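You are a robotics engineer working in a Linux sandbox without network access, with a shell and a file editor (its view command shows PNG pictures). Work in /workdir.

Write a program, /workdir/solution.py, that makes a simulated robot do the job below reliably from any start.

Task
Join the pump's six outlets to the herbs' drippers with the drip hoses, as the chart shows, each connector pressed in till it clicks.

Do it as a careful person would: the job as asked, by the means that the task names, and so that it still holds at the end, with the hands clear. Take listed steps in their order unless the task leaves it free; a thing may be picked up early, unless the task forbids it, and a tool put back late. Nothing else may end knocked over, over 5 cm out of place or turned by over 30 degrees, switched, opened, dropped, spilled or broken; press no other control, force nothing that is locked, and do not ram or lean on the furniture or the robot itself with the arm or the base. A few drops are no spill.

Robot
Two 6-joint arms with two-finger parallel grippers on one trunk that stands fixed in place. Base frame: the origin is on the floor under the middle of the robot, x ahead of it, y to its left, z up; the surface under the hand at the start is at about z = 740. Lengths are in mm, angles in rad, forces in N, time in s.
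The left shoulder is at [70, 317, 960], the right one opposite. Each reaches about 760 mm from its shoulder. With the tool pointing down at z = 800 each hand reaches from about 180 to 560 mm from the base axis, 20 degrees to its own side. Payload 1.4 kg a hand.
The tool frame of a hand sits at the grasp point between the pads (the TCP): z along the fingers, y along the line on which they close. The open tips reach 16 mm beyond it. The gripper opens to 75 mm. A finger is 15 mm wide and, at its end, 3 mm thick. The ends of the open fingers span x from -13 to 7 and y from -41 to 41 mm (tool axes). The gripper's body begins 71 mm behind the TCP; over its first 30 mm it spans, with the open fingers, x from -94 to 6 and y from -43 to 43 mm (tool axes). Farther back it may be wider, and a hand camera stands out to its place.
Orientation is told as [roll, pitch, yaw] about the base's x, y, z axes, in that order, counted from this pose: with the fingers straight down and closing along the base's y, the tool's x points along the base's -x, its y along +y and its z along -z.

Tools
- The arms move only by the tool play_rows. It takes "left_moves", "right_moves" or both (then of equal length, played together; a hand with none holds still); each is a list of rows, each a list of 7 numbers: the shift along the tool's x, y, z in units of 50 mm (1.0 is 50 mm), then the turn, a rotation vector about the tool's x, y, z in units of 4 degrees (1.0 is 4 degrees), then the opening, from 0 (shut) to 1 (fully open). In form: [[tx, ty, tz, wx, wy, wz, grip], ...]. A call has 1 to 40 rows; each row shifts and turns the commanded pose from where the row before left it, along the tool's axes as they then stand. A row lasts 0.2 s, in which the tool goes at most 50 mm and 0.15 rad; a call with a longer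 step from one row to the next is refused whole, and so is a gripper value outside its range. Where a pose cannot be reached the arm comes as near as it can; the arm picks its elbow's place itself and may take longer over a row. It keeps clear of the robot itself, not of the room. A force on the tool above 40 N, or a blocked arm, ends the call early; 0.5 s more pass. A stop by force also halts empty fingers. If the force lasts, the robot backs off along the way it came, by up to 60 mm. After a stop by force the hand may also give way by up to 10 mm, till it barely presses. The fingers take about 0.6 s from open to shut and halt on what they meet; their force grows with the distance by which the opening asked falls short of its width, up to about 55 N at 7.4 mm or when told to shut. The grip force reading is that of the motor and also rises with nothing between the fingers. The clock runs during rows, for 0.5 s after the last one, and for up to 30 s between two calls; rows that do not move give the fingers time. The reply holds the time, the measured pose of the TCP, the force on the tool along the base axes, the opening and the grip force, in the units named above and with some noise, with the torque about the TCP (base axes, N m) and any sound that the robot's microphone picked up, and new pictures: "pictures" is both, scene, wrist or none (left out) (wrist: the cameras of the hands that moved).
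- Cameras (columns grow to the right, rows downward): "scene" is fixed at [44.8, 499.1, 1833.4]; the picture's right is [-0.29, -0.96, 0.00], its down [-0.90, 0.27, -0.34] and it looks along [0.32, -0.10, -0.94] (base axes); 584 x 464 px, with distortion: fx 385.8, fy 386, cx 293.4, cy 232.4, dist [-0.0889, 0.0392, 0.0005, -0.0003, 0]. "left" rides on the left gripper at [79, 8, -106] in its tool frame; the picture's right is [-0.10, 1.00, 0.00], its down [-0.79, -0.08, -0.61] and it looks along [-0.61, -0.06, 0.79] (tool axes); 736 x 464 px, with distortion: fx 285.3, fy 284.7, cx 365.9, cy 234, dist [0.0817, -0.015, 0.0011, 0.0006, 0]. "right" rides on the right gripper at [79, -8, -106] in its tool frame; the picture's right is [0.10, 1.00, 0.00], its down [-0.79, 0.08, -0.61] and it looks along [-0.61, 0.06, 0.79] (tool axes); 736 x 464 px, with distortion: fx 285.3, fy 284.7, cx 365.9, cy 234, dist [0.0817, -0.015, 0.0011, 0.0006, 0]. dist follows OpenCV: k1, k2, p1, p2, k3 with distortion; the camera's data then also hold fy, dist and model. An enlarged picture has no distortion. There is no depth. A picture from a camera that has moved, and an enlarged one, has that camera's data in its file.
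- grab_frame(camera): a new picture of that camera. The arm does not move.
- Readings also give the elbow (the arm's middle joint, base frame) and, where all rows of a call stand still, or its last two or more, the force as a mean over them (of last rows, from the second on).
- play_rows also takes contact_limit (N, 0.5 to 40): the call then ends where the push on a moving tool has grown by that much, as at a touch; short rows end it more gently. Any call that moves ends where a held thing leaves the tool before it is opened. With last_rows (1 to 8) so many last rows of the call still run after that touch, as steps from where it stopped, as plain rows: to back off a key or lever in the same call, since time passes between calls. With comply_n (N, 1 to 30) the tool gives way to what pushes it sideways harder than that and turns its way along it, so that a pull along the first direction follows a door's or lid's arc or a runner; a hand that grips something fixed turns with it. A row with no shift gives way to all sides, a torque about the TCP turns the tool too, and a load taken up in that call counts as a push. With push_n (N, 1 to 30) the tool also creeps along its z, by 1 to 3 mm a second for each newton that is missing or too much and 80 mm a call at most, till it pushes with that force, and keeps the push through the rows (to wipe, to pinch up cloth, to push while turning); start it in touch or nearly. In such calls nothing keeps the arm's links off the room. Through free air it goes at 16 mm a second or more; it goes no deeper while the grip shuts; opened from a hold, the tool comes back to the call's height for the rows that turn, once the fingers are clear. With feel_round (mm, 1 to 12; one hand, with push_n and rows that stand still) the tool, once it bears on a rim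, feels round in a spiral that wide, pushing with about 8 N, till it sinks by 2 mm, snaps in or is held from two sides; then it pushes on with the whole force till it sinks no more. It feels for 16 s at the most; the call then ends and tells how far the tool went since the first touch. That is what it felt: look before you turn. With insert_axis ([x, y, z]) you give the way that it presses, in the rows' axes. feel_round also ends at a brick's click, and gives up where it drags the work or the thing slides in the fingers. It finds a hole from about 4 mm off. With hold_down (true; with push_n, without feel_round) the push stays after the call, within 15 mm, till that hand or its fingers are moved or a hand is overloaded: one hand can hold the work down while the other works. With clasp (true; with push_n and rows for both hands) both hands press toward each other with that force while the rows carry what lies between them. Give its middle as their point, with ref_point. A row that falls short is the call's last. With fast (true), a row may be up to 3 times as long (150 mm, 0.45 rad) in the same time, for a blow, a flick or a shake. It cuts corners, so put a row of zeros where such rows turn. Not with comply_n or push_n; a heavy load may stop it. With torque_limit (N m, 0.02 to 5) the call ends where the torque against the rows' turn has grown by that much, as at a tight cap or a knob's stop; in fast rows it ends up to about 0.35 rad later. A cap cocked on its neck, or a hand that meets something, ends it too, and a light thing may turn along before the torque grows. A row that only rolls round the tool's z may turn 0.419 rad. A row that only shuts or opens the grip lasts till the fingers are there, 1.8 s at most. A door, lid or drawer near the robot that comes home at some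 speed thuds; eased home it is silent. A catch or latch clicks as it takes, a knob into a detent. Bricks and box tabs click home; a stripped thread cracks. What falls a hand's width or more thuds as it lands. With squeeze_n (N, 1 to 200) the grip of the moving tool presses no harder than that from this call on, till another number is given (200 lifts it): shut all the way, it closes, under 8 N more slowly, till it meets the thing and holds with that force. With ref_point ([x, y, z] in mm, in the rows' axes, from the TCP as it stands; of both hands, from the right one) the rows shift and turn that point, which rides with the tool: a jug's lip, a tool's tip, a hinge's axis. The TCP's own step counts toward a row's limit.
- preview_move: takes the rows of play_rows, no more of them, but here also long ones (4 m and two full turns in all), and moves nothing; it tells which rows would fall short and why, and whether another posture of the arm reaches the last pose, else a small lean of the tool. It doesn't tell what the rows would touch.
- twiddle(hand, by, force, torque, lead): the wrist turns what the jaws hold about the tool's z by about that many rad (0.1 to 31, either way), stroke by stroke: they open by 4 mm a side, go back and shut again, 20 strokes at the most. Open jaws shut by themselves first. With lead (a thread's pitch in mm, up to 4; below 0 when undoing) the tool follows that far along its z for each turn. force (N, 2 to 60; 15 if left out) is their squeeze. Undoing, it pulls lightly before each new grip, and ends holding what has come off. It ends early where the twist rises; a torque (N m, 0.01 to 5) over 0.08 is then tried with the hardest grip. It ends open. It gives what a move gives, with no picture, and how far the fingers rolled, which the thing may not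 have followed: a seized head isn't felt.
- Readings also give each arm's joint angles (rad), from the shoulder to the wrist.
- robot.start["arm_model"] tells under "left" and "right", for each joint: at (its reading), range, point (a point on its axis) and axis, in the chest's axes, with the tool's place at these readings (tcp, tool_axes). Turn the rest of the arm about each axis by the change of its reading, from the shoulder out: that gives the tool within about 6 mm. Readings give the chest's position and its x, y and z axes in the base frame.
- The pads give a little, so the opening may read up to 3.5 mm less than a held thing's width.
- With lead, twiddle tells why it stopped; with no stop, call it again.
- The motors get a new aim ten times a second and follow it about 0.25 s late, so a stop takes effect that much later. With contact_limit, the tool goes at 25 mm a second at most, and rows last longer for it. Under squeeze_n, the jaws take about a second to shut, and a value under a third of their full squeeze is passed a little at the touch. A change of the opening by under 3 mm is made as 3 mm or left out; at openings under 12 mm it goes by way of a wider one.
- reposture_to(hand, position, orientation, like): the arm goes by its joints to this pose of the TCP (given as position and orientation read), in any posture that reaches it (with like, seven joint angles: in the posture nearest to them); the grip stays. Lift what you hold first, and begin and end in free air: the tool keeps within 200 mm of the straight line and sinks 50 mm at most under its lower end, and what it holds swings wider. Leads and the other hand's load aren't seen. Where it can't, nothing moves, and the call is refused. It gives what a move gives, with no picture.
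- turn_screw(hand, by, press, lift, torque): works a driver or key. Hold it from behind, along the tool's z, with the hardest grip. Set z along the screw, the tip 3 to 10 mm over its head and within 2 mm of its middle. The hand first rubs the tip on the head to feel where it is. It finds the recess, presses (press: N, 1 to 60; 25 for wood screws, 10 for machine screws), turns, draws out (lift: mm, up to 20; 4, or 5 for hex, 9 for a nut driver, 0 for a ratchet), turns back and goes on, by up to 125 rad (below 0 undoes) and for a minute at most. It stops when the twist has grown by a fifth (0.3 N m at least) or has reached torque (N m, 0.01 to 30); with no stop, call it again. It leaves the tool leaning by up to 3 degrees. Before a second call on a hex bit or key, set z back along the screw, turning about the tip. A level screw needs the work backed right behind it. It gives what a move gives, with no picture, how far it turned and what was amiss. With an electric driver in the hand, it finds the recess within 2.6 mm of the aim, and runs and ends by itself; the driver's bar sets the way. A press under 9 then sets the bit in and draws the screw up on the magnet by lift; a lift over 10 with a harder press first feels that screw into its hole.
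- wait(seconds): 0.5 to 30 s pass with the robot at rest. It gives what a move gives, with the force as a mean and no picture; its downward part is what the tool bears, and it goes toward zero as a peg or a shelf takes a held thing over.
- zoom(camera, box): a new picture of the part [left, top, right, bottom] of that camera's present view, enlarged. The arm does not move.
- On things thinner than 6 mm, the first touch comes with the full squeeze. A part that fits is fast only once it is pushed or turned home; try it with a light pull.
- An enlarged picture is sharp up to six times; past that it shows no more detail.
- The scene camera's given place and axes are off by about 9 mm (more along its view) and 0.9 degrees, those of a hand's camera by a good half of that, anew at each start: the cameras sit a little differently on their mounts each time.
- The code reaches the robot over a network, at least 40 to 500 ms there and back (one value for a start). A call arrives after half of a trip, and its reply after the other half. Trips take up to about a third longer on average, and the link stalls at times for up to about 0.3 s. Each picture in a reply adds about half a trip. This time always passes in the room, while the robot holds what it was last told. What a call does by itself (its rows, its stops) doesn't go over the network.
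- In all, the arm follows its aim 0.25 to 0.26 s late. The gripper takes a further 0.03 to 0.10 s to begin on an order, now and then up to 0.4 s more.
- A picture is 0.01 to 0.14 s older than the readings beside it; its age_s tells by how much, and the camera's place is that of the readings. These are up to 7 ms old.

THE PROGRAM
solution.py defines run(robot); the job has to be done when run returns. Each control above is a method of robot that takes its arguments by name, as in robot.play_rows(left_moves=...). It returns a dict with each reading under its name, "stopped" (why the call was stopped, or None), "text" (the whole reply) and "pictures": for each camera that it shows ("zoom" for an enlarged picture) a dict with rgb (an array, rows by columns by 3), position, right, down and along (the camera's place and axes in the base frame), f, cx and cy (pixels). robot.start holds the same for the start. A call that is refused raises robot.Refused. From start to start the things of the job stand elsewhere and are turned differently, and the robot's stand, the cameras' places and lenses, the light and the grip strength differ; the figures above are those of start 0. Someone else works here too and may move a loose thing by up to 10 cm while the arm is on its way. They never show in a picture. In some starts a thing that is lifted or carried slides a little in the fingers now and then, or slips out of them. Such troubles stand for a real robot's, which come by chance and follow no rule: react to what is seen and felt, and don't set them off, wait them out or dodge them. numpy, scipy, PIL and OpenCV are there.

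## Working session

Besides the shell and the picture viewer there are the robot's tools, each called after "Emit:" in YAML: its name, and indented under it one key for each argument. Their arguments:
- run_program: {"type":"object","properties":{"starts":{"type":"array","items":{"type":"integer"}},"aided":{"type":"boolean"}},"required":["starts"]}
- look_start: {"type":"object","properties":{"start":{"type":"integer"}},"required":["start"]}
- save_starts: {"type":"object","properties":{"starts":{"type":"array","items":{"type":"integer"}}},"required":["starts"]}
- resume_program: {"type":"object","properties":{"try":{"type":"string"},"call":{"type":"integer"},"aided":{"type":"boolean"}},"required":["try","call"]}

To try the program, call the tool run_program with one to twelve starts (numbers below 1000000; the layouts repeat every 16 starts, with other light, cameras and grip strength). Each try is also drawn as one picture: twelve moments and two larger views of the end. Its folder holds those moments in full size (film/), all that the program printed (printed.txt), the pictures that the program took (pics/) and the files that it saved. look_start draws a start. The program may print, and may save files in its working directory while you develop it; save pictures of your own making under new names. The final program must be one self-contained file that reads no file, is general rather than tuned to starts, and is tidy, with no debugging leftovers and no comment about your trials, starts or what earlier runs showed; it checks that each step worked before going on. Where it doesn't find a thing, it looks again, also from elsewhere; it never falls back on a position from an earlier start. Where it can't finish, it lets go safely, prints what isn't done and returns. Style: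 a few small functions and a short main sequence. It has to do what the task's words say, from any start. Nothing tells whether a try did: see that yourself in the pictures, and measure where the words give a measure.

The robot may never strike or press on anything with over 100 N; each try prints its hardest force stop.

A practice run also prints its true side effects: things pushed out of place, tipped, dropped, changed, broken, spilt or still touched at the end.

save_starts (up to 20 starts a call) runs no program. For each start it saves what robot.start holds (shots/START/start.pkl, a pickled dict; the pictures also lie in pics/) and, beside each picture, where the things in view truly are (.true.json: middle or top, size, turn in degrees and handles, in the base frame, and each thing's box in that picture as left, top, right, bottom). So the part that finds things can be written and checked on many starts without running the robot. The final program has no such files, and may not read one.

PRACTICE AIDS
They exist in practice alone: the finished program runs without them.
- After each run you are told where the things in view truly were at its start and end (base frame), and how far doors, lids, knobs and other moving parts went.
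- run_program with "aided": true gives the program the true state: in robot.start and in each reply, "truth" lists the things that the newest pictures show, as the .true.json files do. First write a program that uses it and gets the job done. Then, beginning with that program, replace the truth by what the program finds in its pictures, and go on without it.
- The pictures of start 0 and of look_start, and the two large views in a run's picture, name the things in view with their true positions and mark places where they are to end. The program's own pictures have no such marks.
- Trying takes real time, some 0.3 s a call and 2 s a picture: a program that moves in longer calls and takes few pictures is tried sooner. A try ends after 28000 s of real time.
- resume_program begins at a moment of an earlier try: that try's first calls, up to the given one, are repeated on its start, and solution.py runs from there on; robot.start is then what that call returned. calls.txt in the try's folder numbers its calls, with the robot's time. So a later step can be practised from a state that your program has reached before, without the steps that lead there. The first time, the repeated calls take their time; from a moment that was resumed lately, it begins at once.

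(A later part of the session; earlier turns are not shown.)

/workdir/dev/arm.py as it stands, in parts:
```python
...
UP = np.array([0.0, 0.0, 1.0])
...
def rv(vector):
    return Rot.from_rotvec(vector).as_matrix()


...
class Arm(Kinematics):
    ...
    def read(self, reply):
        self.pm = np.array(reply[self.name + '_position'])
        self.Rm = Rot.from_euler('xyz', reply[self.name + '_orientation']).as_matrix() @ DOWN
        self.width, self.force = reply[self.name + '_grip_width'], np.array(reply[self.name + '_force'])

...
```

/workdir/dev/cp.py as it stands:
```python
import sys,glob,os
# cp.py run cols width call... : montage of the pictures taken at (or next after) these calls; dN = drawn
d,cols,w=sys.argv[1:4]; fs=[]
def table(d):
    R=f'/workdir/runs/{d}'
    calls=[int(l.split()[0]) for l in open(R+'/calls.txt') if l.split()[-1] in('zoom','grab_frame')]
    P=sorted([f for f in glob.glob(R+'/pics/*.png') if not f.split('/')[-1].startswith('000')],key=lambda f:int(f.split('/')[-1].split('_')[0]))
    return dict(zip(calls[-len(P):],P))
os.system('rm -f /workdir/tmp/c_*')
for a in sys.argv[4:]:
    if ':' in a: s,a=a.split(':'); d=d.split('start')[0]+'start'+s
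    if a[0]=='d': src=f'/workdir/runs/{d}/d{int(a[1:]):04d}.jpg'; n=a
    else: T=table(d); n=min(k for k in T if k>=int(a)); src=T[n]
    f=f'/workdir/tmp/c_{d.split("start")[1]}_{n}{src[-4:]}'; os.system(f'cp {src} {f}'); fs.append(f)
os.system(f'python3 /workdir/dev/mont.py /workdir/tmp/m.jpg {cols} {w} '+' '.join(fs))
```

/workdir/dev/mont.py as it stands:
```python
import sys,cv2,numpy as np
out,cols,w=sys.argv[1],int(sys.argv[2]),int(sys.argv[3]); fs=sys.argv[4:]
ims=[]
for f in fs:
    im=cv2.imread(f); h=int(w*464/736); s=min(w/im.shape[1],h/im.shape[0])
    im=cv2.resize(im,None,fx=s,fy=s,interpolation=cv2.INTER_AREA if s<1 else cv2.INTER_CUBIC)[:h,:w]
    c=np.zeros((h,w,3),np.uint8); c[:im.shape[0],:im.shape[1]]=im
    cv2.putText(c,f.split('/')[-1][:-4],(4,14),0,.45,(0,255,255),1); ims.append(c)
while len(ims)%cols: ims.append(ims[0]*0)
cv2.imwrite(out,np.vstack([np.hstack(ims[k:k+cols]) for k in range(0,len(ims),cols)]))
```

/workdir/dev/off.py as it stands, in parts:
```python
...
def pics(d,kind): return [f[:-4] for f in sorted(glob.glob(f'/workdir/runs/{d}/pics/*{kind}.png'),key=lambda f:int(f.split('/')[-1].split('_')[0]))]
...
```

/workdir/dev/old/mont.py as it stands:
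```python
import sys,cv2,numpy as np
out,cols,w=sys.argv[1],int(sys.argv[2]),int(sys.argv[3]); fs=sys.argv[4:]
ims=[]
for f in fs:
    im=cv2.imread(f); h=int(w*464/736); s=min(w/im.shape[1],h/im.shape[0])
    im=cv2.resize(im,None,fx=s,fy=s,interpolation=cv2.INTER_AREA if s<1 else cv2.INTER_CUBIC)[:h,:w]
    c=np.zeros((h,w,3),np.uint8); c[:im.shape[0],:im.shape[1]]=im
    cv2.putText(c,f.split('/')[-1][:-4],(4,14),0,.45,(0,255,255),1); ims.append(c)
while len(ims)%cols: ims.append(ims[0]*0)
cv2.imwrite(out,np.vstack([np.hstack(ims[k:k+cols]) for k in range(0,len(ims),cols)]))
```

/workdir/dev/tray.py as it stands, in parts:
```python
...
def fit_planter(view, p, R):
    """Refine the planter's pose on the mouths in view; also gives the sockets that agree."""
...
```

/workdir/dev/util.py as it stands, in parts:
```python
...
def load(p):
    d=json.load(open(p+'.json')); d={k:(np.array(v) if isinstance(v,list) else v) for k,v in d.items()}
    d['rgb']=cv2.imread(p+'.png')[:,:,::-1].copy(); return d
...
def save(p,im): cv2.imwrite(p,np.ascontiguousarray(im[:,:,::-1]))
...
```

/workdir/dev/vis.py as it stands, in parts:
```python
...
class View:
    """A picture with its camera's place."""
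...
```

View /workdir/runs/060_start624/film.png

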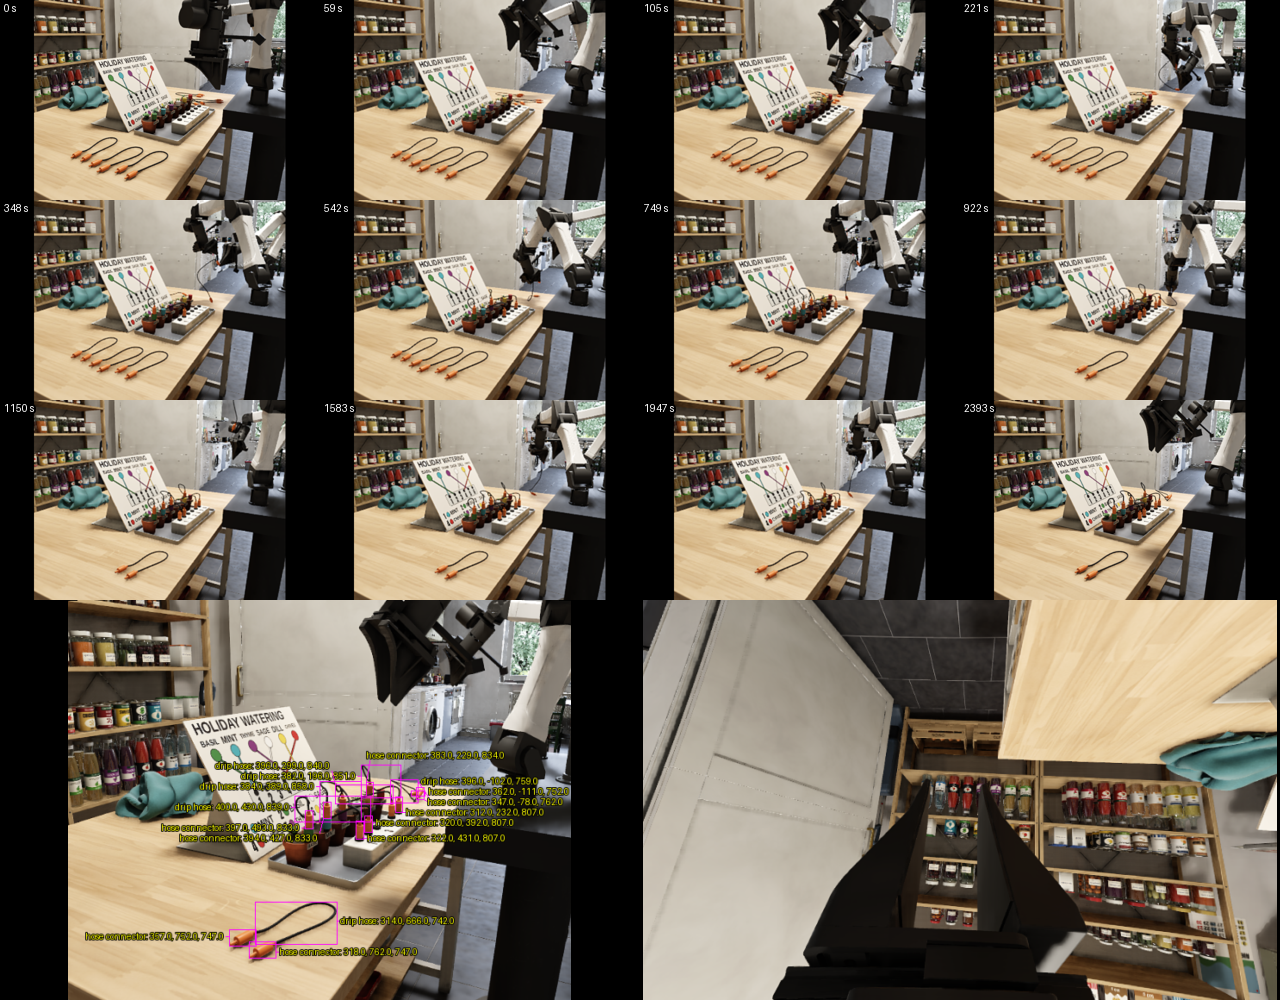

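```bash
cd /workdir; awk '$2>1000 && $2<1700 && ($NF=="zoom")' runs/060_start624/calls.txt | awk '{printf "%s:%d ", $1,$2}'; echo; python3 dev/cp.py 060_start624 6 320 $(awk '$2>1050 && $2<1560 && ($NF=="zoom"){print $1}' runs/060_start624/calls.txt | awk 'NR%3==1' | head -30); python3 - <<'EOF'
from PIL import Image, ImageDraw
S=[620,621,622,623,625,626,627,628,629,630,632]
im=Image.new('RGB',(4*480,3*380))
for k,s in enumerate(S):
    f=Image.open(f'/workdir/runs/060_start{s}/film.png').convert('RGB')
    import glob
    g=Image.open(sorted(glob.glob(f'/workdir/runs/060_start{s}/film/*.png'))[-1]).convert('RGB')
    g=g.resize((480,380)); ImageDraw.Draw(g).text((4,4),str(s),fill='yellow'); im.paste(g,(480*(k%4),380*(k//4)))
im.save('/workdir/tmp/ends.jpg',quality=92)
EOF
```

```text
709:1007 711:1009 713:1010 715:1012 720:1016 732:1044 734:1045 737:1052 740:1062 745:1076 747:1077 750:1084 753:1094 764:1113 766:1115 769:1121 772:1131 782:1152 786:1169 788:1171 790:1173 793:1176 795:1178 797:1179 799:1181 804:1185 816:1211 818:1213 821:1220 824:1229 829:1244 831:1246 834:1252 837:1262 857:1278 886:1317 887:1317 897:1350 899:1351 901:1353 904:1356 911:1364 915:1377 917:1379 920:1383 922:1385 924:1386 926:1387 931:1391 945:1420 947:1422 950:1428 953:1438 958:1453 960:1455 963:1461 966:1471 989:1489 1020:1530 1021:1531 1030:1561 1032:1562 1034:1564 1036:1565 1043:1573 1047:1591 1049:1593 1051:1594 1053:1595 1059:1601 1071:1629 1073:1630 1076:1637 1079:1646 1099:1662 
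```

View /workdir/tmp/m.jpg

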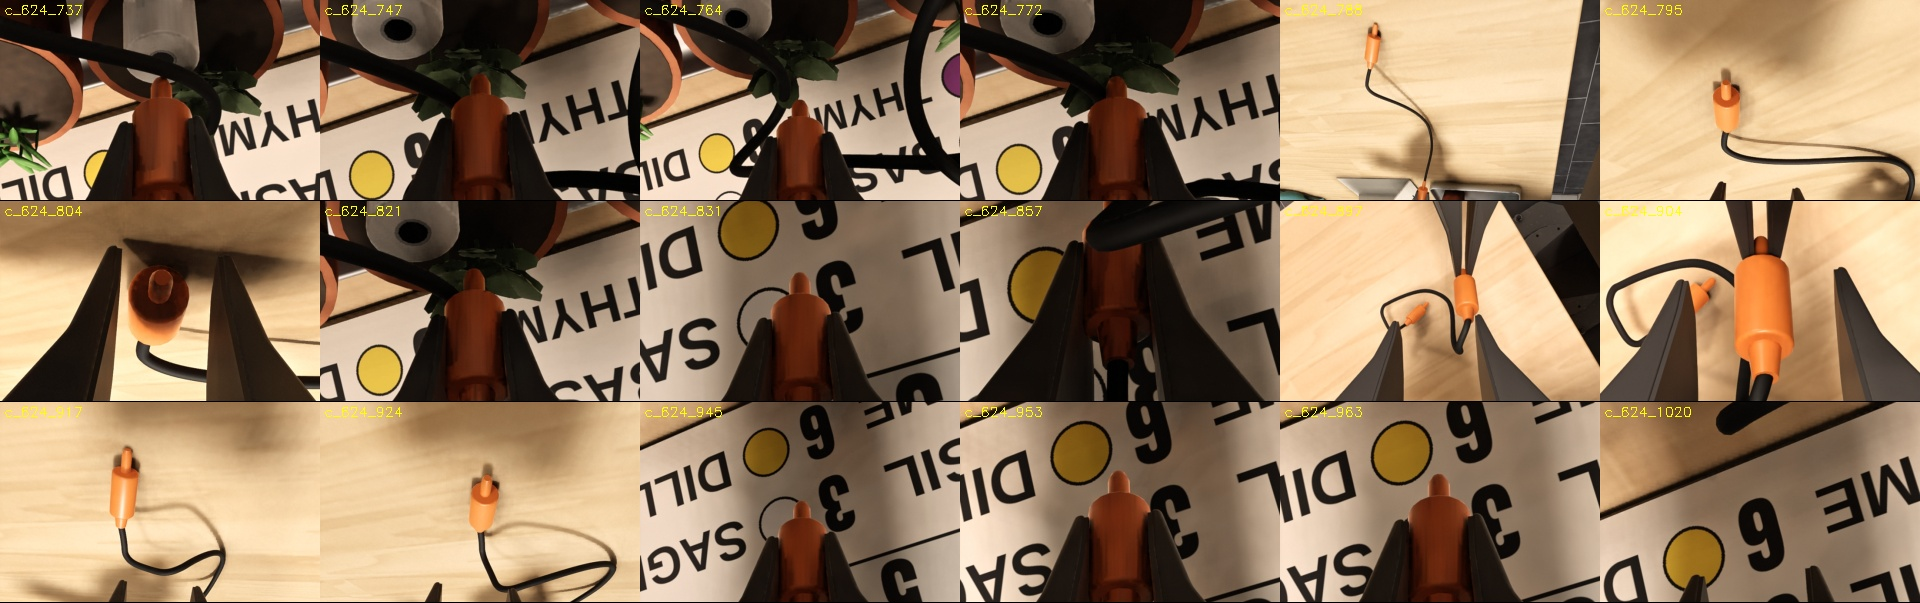

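View /workdir/tmp/ends.jpg

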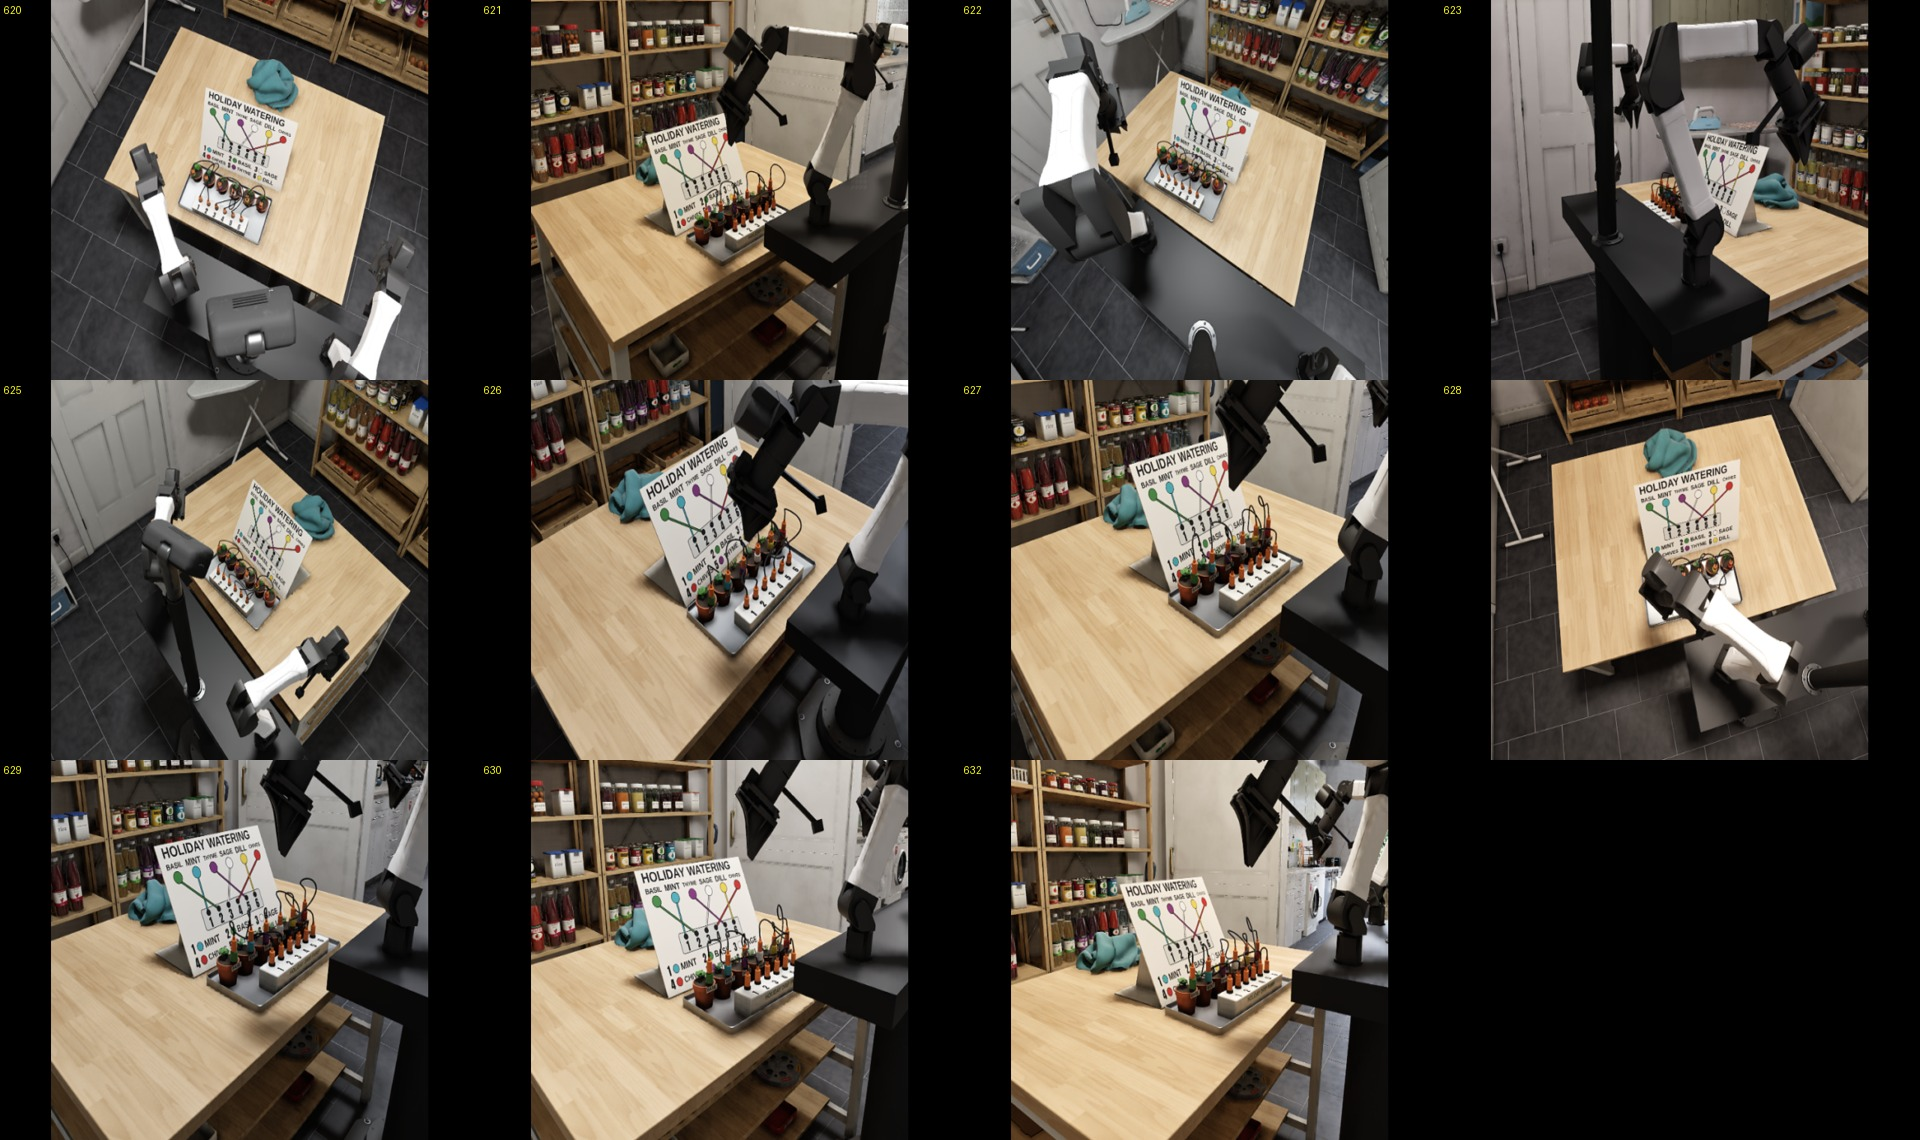

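```bash
cd /workdir; awk '$2>600 && ($NF=="grab_frame")' runs/060_start624/calls.txt | awk '{printf "%s:%d ", $1,$2}'; echo; sed -n 1,100p dev/tray.py; python3 dev/cp.py 060_start624 4 480 720 732 734 $(awk '$2>1000 && ($NF=="grab_frame"){print $1}' runs/060_start624/calls.txt | head -9)
```

```text
743:1064 762:1101 827:1232 956:1441 1194:1814 


# ---- Seeing the planter and the chart

def find_pump(view):
    """Rough pose of the planter from the row of six dark outlets."""
    xs, ys = np.arange(140, 520), np.arange(40, 620)
    grey = blur(np.log(view.sample(plane((0, 0, TABLE + 56), *np.eye(3)[:2], xs, ys)).max(2) + 10), 1.5)
    r = np.hypot(*np.mgrid[-15:16, -15:16])
    spot = cv2.erode(grey, np.uint8(np.abs(r - 14) < 0.6)) - cv2.dilate(grey, np.uint8(r < 5))
    spot = cv2.dilate(np.clip(spot, 0, 0.4) + 0.05 * spot, np.ones((3, 3)))
    best = -np.inf, None, None
    for yaw in np.radians(np.arange(-30, 31, 1.5)):
        for size in np.arange(0.88, 1.13, 0.03):
            steps = np.int32(np.round(size * SOCKETS[:6] @ rv(yaw * UP).T))
            score = sum(np.roll(spot, -step[:2], (0, 1)) for step in steps) / 6
            i, j = np.unravel_index(score.argmax(), score.shape)
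            if score[i, j] > best[0]:
                best = score[i, j], view.pos + ([xs[i], ys[j], TABLE + 56] - view.pos) / size, rv(yaw * UP)
    return best[1:]


def top_patch(view, P, R, n, step, hidden=None):
    """The plane through P as seen from above, n steps to each side, and which of it shows."""
    span = np.arange(-n, n + 1) * step
    grid = plane(P, R[:, 0], R[:, 1], span, span)
    hidden = np.zeros(view.rgb.shape[:2]) if hidden is None else hidden
    return np.log(view.sample(grid) + 12), 1 - view.sample(grid, np.float32(hidden), 1)


def correlate(patch, seen, model, disc):
    """Correlation of the model with the patch at each place, over what shows of both."""
    def total(a, b):
        return cv2.matchTemplate(np.float32(seen * a), np.float32(disc * b), cv2.TM_CCORR).astype(float)
    count, joint, own, other = total(1, 1) + 1e-3, 0, 0, 0
    for a, b in zip(cv2.split(patch - patch.mean()), cv2.split(model - model.mean())):
        sa, sb = total(a, 1), total(1, b)
        joint += total(a, b) - sa * sb / count
        own += total(a * a, 1) - sa * sa / count
        other += total(1, b * b) - sb * sb / count
    return joint / np.sqrt(np.maximum((own + 1e-3 * count) * other, 1e-3)) * np.minimum(1, 1.6 * count / disc.sum())


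def summit(score):
    """Place of the map's peak, counted from its middle, and its height."""
    def peak(a):
        return np.clip((a[0] - a[2]) / min(2 * (a[0] + a[2] - 2 * a[1]), -1e-9), -1, 1) - len(score) // 2
    i, j = np.add(np.unravel_index(score[1:-1, 1:-1].argmax(), np.subtract(score.shape, 2)), 1)
    return np.array([i + peak(score[i - 1:i + 2, j]), j + peak(score[i, j - 1:j + 2]), 0]), score[i, j]


def socket_scores(view, P, R, reach, hidden=None):
    """Map of how well a socket's mouth matches at the places round P, and the map's step."""
    pixel = 1 / view.scale(P)
    step = max(0.12, pixel / 3, reach / 100)
    n = int(6.5 / step)
    patch, seen = top_patch(view, P, R, n + int(reach / step) + 1, step, hidden)
    r = np.hypot(*np.mgrid[-n:n + 1, -n:n + 1]) * step
    models = [blur(np.where(r < 2.9, 0, np.where(r < 3.65, 1, surround)), 0.9 * pixel / step) for surround in (0.15, 0.85)]
    return np.max([correlate(patch.mean(2), seen, model, r < 6.5) for model in models], 0), step


def find_socket(view, P, R, reach, hidden=None):
    """Middle of the socket's mouth near P, and how well it matches."""
    score, step = socket_scores(view, P, R, reach, hidden)
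    place, score = summit(score)
    return P + step * R @ place, score


def best_shift(view, places, R):
    """The shift of the whole planter at which most of its mouths show."""
    shifts = np.mgrid[-15:16, -15:16, -15:16].reshape(3, -1).T
    votes = 0
    for P in places:
        score, step = socket_scores(view, P, R, 30)
        score = np.pad(cv2.dilate(np.clip(score - 0.4, 0, 1) ** 2, np.ones((int(2 / step) | 1,) * 2)), 1)
        sight = R.T @ (P - view.pos)
        seeming = (sight + shifts) * sight[2] / (sight[2] + shifts[:, 2:]) - sight
        i, j, _ = np.clip(np.int32(seeming / step + len(score) / 2), 0, len(score) - 1).T
        votes = votes + score[i, j]
    return R @ shifts[votes.argmax()]


def fit_planter(view, p, R):
    """Refine the planter's pose on the mouths in view; also gives the sockets that agree."""
    def places(x):
        return p + x[:3] + SOCKETS @ (rv(x[3:] / 200) @ R).T

    def miss(x):
        return np.cross(places(x) - view.pos, rays)[seen]
    x = np.r_[best_shift(view, places(np.zeros(6)), R), 0, 0, 0]
    for reach in (4, 2):
        marks = [find_socket(view, P, rv(x[3:] / 200) @ R, reach) for P in places(x)]
        seen = np.nonzero([score > 0.55 for _, score in marks])[0]
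        rays = np.array([unit(P - view.pos) for P, _ in marks])
        for scale in (1, 0.3):
            x = least_squares(lambda x: np.r_[miss(x).ravel(), x[:3] / 100, x[3:] / 30], x, loss='cauchy', f_scale=scale).x
    view.dbg = marks, seen, np.linalg.norm(miss(x), axis=1)  #D
    return p + x[:3], rv(x[3:] / 200) @ R, seen[np.linalg.norm(miss(x), axis=1) < 1]
```

View /workdir/tmp/m.jpg

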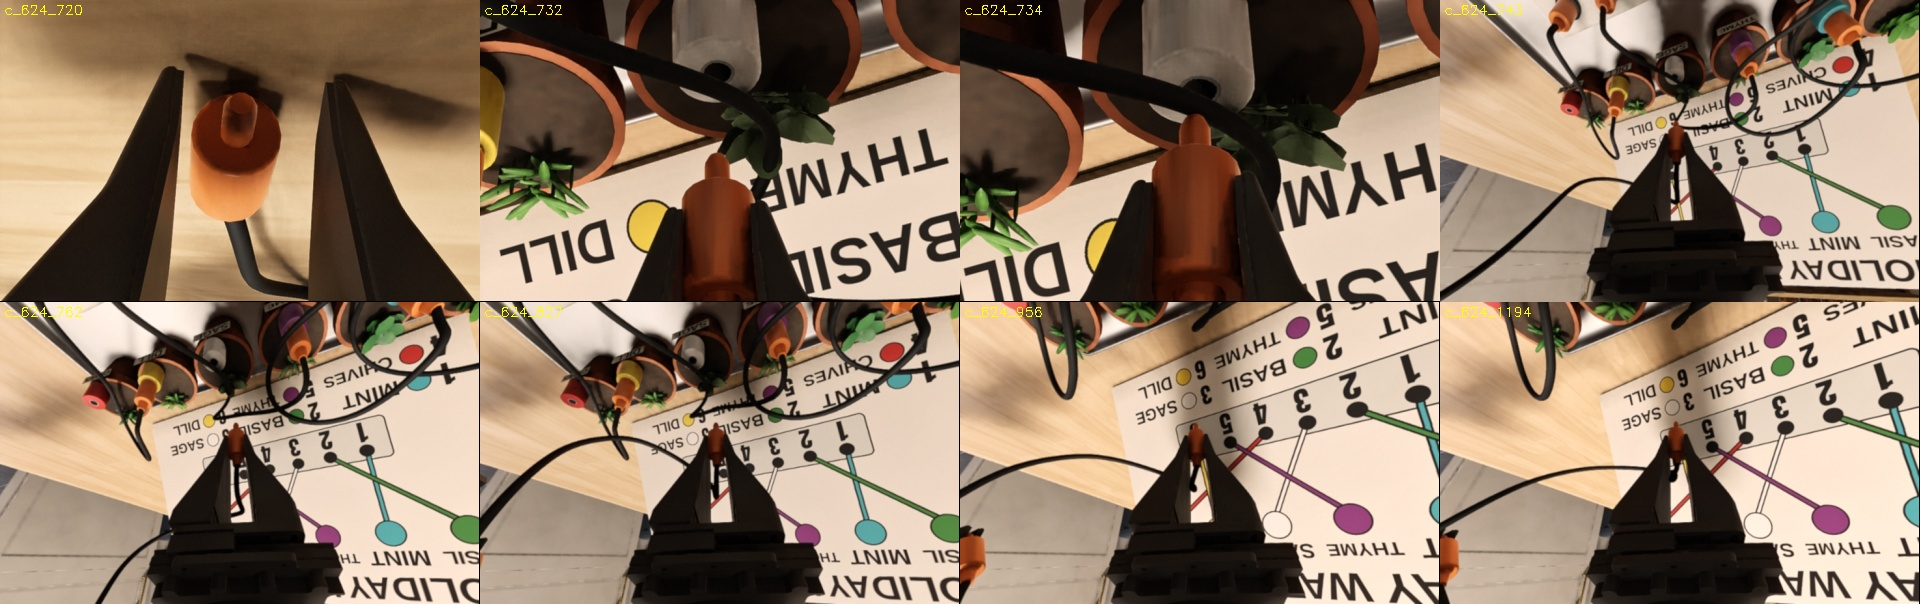

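```bash
cd /workdir; cat dev/off.py; grep -a ' follow ' runs/05[1-7]_*/log.txt | sed 's/runs.//; s/.log.txt//' | cut -c1-110 | head -50; cat runs/060_start624/pics/$(ls runs/060_start624/pics | grep left.json | tail -1) | head -c 600; grep -n -A22 '^class View' dev/vis.py
```

```text
import glob,json,time,os,sys
sys.path.insert(0,'/workdir/dev'); os.chdir('/workdir/tmp')
def run(r): pass
for f in os.environ.get('PARTS','arm vis con tray sk dbg').split(): exec(open(f'/workdir/dev/{f}.py').read())
from util import load,save,start
for f in glob.glob('/workdir/tmp/d0*.jpg'): os.remove(f)
LOG=print
def pics(d,kind): return [f[:-4] for f in sorted(glob.glob(f'/workdir/runs/{d}/pics/*{kind}.png'),key=lambda f:int(f.split('/')[-1].split('_')[0]))]
def mont(cols,w): os.system(f'python3 /workdir/dev/mont.py /workdir/tmp/m.jpg {cols} {w} /workdir/tmp/d0*.jpg')
053_start200:[306] follow 8 [-20.07  22.4   -0.42] [ 0.01 -0.05 -0.2 ] [ 8  9 10 11] [4, 2, 4, 1, 3, 4, 4, 4, 
053_start200:[634] follow 10 [ 26.08 -12.94  -0.69] [0.05 0.42 0.22] [ 5  9 10 11] [1, 1, 1, 3, 1, 0, 1, 1, 0,
053_start205:[329] follow 8 [-18.86  23.08  -0.48] [-0.28  0.   -0.06] [ 4  5  8  9 10 11] [3, 4, 6, 4, 2, 6, 
053_start205:[629] follow 10 [ 24.88 -12.53  -1.23] [-0.55 -2.1   0.66] [ 5  8 10 11] [2, 1, 1, 3, 2, 0, 0, 0,
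053_start212:[309] follow 8 [-17.13  20.38  -1.74] [-0.26  0.07 -0.19] [ 5  8  9 10 11] [5, 2, 5, 4, 2, 5, 4, 
053_start212:[650] follow 10 [ 24.98 -13.03   1.34] [0.41 0.14 0.05] [ 5  9 10 11] [1, 1, 1, 1, 1, 0, 1, 1, 1,
054_start400:[1107] follow 3 [-0.2  -2.13 -3.23] [-0.2   0.2   0.33] [3 8] [2, 2, 2, 2, 2, 1, 2, 3, 1, 3, 2, 2
054_start403:[461] follow 8 [-4.25  7.72 -0.32] [0.76 0.13 0.56] [ 4  5  7  8  9 10 11] [7, 2, 7, 5, 4, 3, 1, 
054_start403:[471] follow 8 [ 0.25 -3.43 -0.11] [-0.57  0.07 -0.45] [ 2  3  4  5  7  8  9 10 11] [9, 4, 3, 5, 
054_start403:[857] follow 8 [ 0.07 -6.29 -0.3 ] [-0.99  0.02 -0.6 ] [ 2  3  4  5  7  8  9 10 11] [9, 2, 3, 5, 
054_start403:[871] follow 8 [ 0.17 -6.63 -0.44] [-1.18  0.01 -0.64] [ 2  3  4  5  7  8  9 10 11] [9, 2, 3, 5, 
054_start403:[946] follow 8 [ 0.13 -6.88 -0.37] [-1.01  0.05 -0.69] [ 2  3  4  5  7  8  9 10 11] [9, 2, 3, 5, 
054_start403:[960] follow 8 [ 0.39 -7.   -0.61] [-1.04  0.13 -0.74] [ 2  3  4  5  7  8  9 11] [8, 2, 3, 2, 3, 
054_start403:[1026] follow 8 [ 0.31 -6.89 -0.74] [-1.16  0.14 -0.78] [ 2  3  4  5  7  8  9 10 11] [9, 2, 3, 5,
054_start403:[1040] follow 8 [-0.05 -7.71 -0.24] [-0.99  0.05 -0.82] [ 2  3  4  5  7  8  9 10] [8, 2, 3, 4, 4,
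054_start403:[1113] follow 8 [ 0.18 -6.06  0.07] [-1.03 -0.02 -0.55] [ 2  3  4  5  7  8  9 10 11] [9, 3, 3, 5,
054_start403:[1127] follow 8 [ 0.04 -6.18 -0.38] [-0.99  0.02 -0.57] [ 2  3  4  5  7  8  9 10] [8, 2, 3, 4, 4,
054_start403:[1188] follow 8 [ 0.45 -6.61 -0.49] [-1.04  0.09 -0.69] [ 2  3  4  5  7  8  9 10 11] [9, 3, 3, 5,
054_start403:[1202] follow 8 [ 0.17 -6.2  -0.37] [-1.04  0.01 -0.59] [ 2  3  4  5  7  8  9 10] [8, 4, 3, 4, 4,
054_start403:[1266] follow 8 [ 0.09 -6.35 -0.63] [-1.01  0.05 -0.61] [ 2  3  4  5  7  8  9 10 11] [9, 2, 3, 5,
054_start403:[1280] follow 8 [-0.14 -6.42 -0.69] [-1.02  0.02 -0.57] [2 3 4 5 7 8 9] [7, 4, 3, 4, 3, 2, 3, 2, 
054_start403:[1343] follow 8 [-0.08 -6.72 -0.37] [-1.    0.02 -0.74] [ 2  3  4  5  7  8  9 10 11] [9, 2, 3, 5,
054_start403:[1357] follow 8 [ 0.05 -6.62 -0.61] [-1.04  0.16 -0.66] [ 2  3  4  5  7  8  9 10 11] [9, 2, 3, 5,
054_start403:[1420] follow 8 [ 0.18 -6.96 -0.95] [-1.08  0.12 -0.75] [ 2  3  4  5  7  8  9 10 11] [9, 3, 3, 5,
054_start403:[1488] follow 8 [ 0.36 -6.26 -0.07] [-1.01 -0.09 -0.6 ] [ 2  3  4  5  7  8  9 10 11] [9, 2, 3, 5,
054_start403:[1502] follow 8 [ 0.69 -7.36 -0.68] [-1.17  0.2  -0.83] [ 2  3  4  5  7  8  9 10 11] [9, 2, 3, 5,
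054_start403:[1565] follow 8 [-0.17 -6.26 -0.29] [-1.01  0.01 -0.58] [ 2  3  4  5  7  8  9 10 11] [9, 2, 3, 5,
054_start403:[1579] follow 8 [ 0.26 -6.83 -0.92] [-1.17  0.05 -0.72] [ 2  3  4  5  7  8  9 10] [8, 4, 3, 4, 4,
054_start403:[1643] follow 8 [ 0.03 -7.32 -0.9 ] [-1.08  0.04 -0.81] [ 2  3  4  5  7  8  9 10 11] [9, 2, 3, 5,
054_start403:[1657] follow 8 [ 0.38 -6.43 -0.88] [-1.22  0.09 -0.68] [2 3 4 5 7 8 9] [7, 4, 3, 4, 3, 2, 3, 2, 
054_start403:[1723] follow 8 [ 0.13 -7.63 -0.43] [-1.04  0.02 -0.82] [ 2  3  4  5  7  8  9 10 11] [9, 9, 3, 5,
054_start403:[1737] follow 8 [ 0.53 -8.02 -1.43] [-1.21  0.16 -0.95] [ 2  3  4  5  7  8  9 10] [8, 8, 3, 4, 4,
054_start415:[1036] follow 3 [-18.12  -1.39  -9.23] [0.03 0.01 0.86] [3 5] [1, 2, 1, 1, 1, 2, 2, 1, 2, 2, 2, 2
055_start504:[995] follow 3 [ 0.73 -5.06 -4.65] [-0.83  0.67  3.41] [3 8] [2, 2, 1, 2, 1, 2, 2, 2, 2, 2, 1, 1,
055_start514:[825] follow 7 [ 0.99  5.03 -0.69] [0.26 0.04 0.04] [ 2  3  7  9 10 11] [6, 2, 6, 4, 3, 1, 2, 1, 
055_start530:[1168] follow 3 [15.71 31.14  5.54] [-0.14 -0.1   0.01] [ 3 10] [1, 1, 2, 1, 2, 1, 1, 1, 1, 1, 1,
055_start546:[1169] follow 3 [  8.34  -7.34 -14.52] [ 0.33  0.   -0.57] [1 3] [2, 1, 2, 2, 1, 1, 1, 1, 1, 1, 1
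056_start291:[632] follow 7 [-5.22  2.11  1.28] [0.33 0.01 0.06] [ 2  3  7  9 10 11] [5, 2, 6, 3, 3, 1, 2, 3, 
056_start291:[904] follow 7 [ 0.01 -0.65 -1.85] [-0.25  0.14  0.07] [ 2  3  5  7 10 11] [6, 3, 6, 3, 2, 3, 3, 
056_start531:[583] follow 7 [-4.08  1.11 -0.07] [-0.05  0.05  0.06] [ 2  3  5  7  9 10 11] [7, 3, 7, 4, 3, 1, 
056_start531:[718] follow 7 [-0.06 -0.4  -0.38] [-0.   -0.05 -0.01] [ 2  3  5  7  9 10 11] [7, 7, 7, 4, 3, 2, 
{"position": [320.8, 345.7, 969.6], "right": [0.4272, 0.9038, 0.0289], "down": [0.4996, -0.2626, 0.8255], "along": [0.7536, -0.3383, -0.5637], "f": 285.3, "cx": 365.9, "cy": 234.0, "fy": 284.7, "dist": [0.0817, -0.015, 0.0011, 0.0006, 0], "model": "radial", "age_s": 0.05}5:class View:
6-    """A picture with its camera's place."""
7-
8-    def __init__(self, pic, shift=0.0, tint=1.0):
9-        self.tint = tint
10-        self.rgb = np.ascontiguousarray(pic['rgb'], dtype=np.float32)
11-        self.pos = np.array(pic['position'], float) + shift
12-        self.R = Rot.from_matrix(np.array([pic['right'], pic['down'], pic['along']]).T).as_matrix()
13-        self.f = np.array([pic['f'], pic.get('fy', pic['f'])])
14-        self.c = np.array([pic['cx'], pic['cy']])
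15-        self.dist = np.array(pic.get('dist', np.zeros(5)), float)
16-
17-    @cached_property
18-    def orange(self):
19-        return orangeness(self.rgb, self.tint)
20-
21-    def scale(self, P):
22-        """Pixels per mm at P."""
23-        return self.f[0] / max((P - self.pos) @ self.R[:, 2], 30)
24-
25-    def project(self, P):
26-        """Where these points show in the picture."""
27-        X = (np.asarray(P, float) - self.pos) @ self.R
```

Emit:
look_start:
  start: 624

```text
time: 0.0
left_position: [158.5, 542.0, 977.7]
left_orientation: [0.009, 0.004, 0.003]
left_force: [-0.6, 0.3, -0.2]
left_wrist_torque: [0.0, -0.01, -0.01]
left_grip_width: 75.1
left_finger_force: 0.1
left_joint angles: [-1.037, 0.028, 0.0, 1.808, 1.302, 1.58, -1.033]
left_elbow: [74.0, 322.9, 1223.9]
right_position: [273.0, 2.9, 977.7]
right_orientation: [-0.005, 0.0, 0.003]
right_force: [-1.5, 0.1, 0.6]
right_wrist_torque: [0.03, -0.01, 0.01]
right_grip_width: 75.1
right_finger_force: 0.1
right_joint angles: [0.869, 0.503, 0.0, 1.203, 1.44, 1.574, 0.866]
right_elbow: [155.1, -188.2, 1190.9]
chest position: [-0.1, -0.1, 960.0]
chest axes: [[1.0, -0.0004, 0.0], [0.0004, 1.0, 0.0], [0.0, 0.0, 1.0]]
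pictures: runs/061_start624/pics/000_scene.png, runs/061_start624/pics/000_right.png, runs/061_start624/pics/000_left.png
```

```bash
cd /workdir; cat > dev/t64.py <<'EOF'
import os; os.environ['PARTS']='arm vis con tray sk job dbg'
exec(open('/workdir/dev/off.py').read())
P=pics('060_start624','left'); print([x[-9:] for x in P])
R=rv(np.radians(-2.9)*UP); p=np.array([317,331.5,796.])
# planter as surveyed for dripper 9: take the survey pictures in turn
for f in P[1:-5]:
    v=View(load(f)) if not isinstance(load(f),View) else load(f)
    q,S,a=fit_planter(v,p,R); print(f[-9:],q.round(),a)
    if len(a)>=4: p,R=q,S
plugged={1,6,0,7,4,8,5,10}
for f in P[-5:]:
    v=View(load(f)) if not isinstance(load(f),View) else load(f)
    fits=[fit_planter(v,p+R@[x,y,0],R) for x,y in product((0,-28,28,-56,56),repeat=2)]
    q,S,a=max(fits,key=lambda fit:len(fit[2])-np.linalg.norm(fit[0]-p)/35)
    print(f[-9:],'old',(q-p).round(),a,[len(x[2]) for x in fits])
    q2,S2,a2=max(fits,key=lambda fit:len(set(fit[2])-plugged)-np.linalg.norm(fit[0]-p)/35)
    print('          new',(q2-p).round(),a2,[len(set(x[2])-plugged) for x in fits])
    if len(a)>=4: p,R=q,S
EOF
python3 dev/t64.py 2>&1 | cut -c1-200 | tail -32
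```

```text
['/000_left', '/011_left', '/013_left', '/016_left', '/018_left', '/021_left', '/023_left', '/026_left', '/028_left', '/031_left', '/033_left', '/036_left', '/038_left', '/040_left', '/043_left', '/04
/011_left [314. 328. 783.] [ 0  1  2  3  4  5  6  7  8  9 10 11]
/013_left [318. 332. 789.] [ 0  1  2  3  4  5  6  7  8  9 10 11]
/016_left [319. 336. 789.] [ 6  7  8  9 10 11]
/018_left [317. 334. 787.] [0 1 2 3 6 7 8 9]
/021_left [319. 326. 788.] [ 0  1  2  3  4  5  7  9 10]
/023_left [324. 337. 788.] [ 3  4  5  7  8  9 10 11]
/026_left [321. 324. 788.] [ 0  1  2  3  5  7  9 10]
/028_left [328. 333. 790.] [ 1  2  3  4  5  7  8 10]
/031_left [321. 325. 788.] [ 1  2  3  4  7  8  9 10 11]
/033_left [316. 329. 791.] [ 0  1  2  6  7  8  9 10]
/036_left [319. 330. 790.] [ 0  1  2  3  4  6  7  8  9 10 11]
/038_left [321. 331. 790.] [ 2  3  4  5  6  7  8  9 10 11]
/040_left [324. 333. 791.] [ 3  4  5  7  8  9 10 11]
/043_left [328. 334. 792.] [ 5  8  9 10 11]
/045_left [331. 335. 795.] [ 9 10 11]
/799_left old [-7. 14. 21.] [ 8  9 10] [2, 1, 3, 2, 2, 1, 2, 1, 1, 1, 3, 2, 3, 2, 2, 0, 1, 1, 1, 0, 2, 1, 2, 2, 1]
          new [-5. -0. -1.] [ 9 11] [2, 1, 1, 0, 1, 1, 0, 1, 0, 0, 1, 0, 2, 1, 1, 0, 1, 0, 1, 0, 1, 0, 1, 1, 1]
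/819_left old [-6.  0.  1.] [ 9 11] [2, 1, 1, 2, 2, 2, 1, 2, 1, 1, 2, 2, 2, 2, 2, 1, 1, 1, 1, 1, 1, 1, 3, 2, 3]
          new [-6.  0.  1.] [ 9 11] [2, 1, 1, 0, 2, 2, 0, 1, 0, 0, 0, 0, 0, 1, 2, 0, 0, 1, 1, 1, 0, 0, 1, 0, 1]
/886_left old [-6.  0.  1.] [ 9 11] [2, 1, 1, 2, 1, 2, 1, 2, 1, 1, 1, 2, 2, 1, 1, 1, 1, 1, 1, 1, 1, 1, 2, 2, 2]
          new [-6.  0.  1.] [ 9 11] [2, 1, 1, 0, 1, 2, 0, 1, 0, 0, 0, 0, 0, 1, 1, 0, 0, 1, 0, 1, 0, 0, 1, 2, 1]
1018_left old [11. 14. -8.] [11] [1, 0, 0, 0, 1, 0, 0, 0, 0, 0, 1, 1, 1, 1, 1, 0, 0, 0, 0, 0, 1, 1, 1, 0, 1]
          new [11. 14. -8.] [11] [1, 0, 0, 0, 1, 0, 0, 0, 0, 0, 0, 0, 1, 0, 1, 0, 0, 0, 0, 0, 1, 1, 0, 0, 0]
1260_left old [11. 11. -7.] [11] [1, 1, 1, 1, 1, 0, 0, 0, 0, 0, 1, 1, 1, 1, 1, 0, 0, 0, 0, 0, 0, 1, 1, 1, 1]
          new [11. 11. -7.] [11] [1, 0, 1, 0, 1, 0, 0, 0, 0, 0, 0, 0, 1, 1, 1, 0, 0, 0, 0, 0, 0, 1, 0, 1, 0]
```

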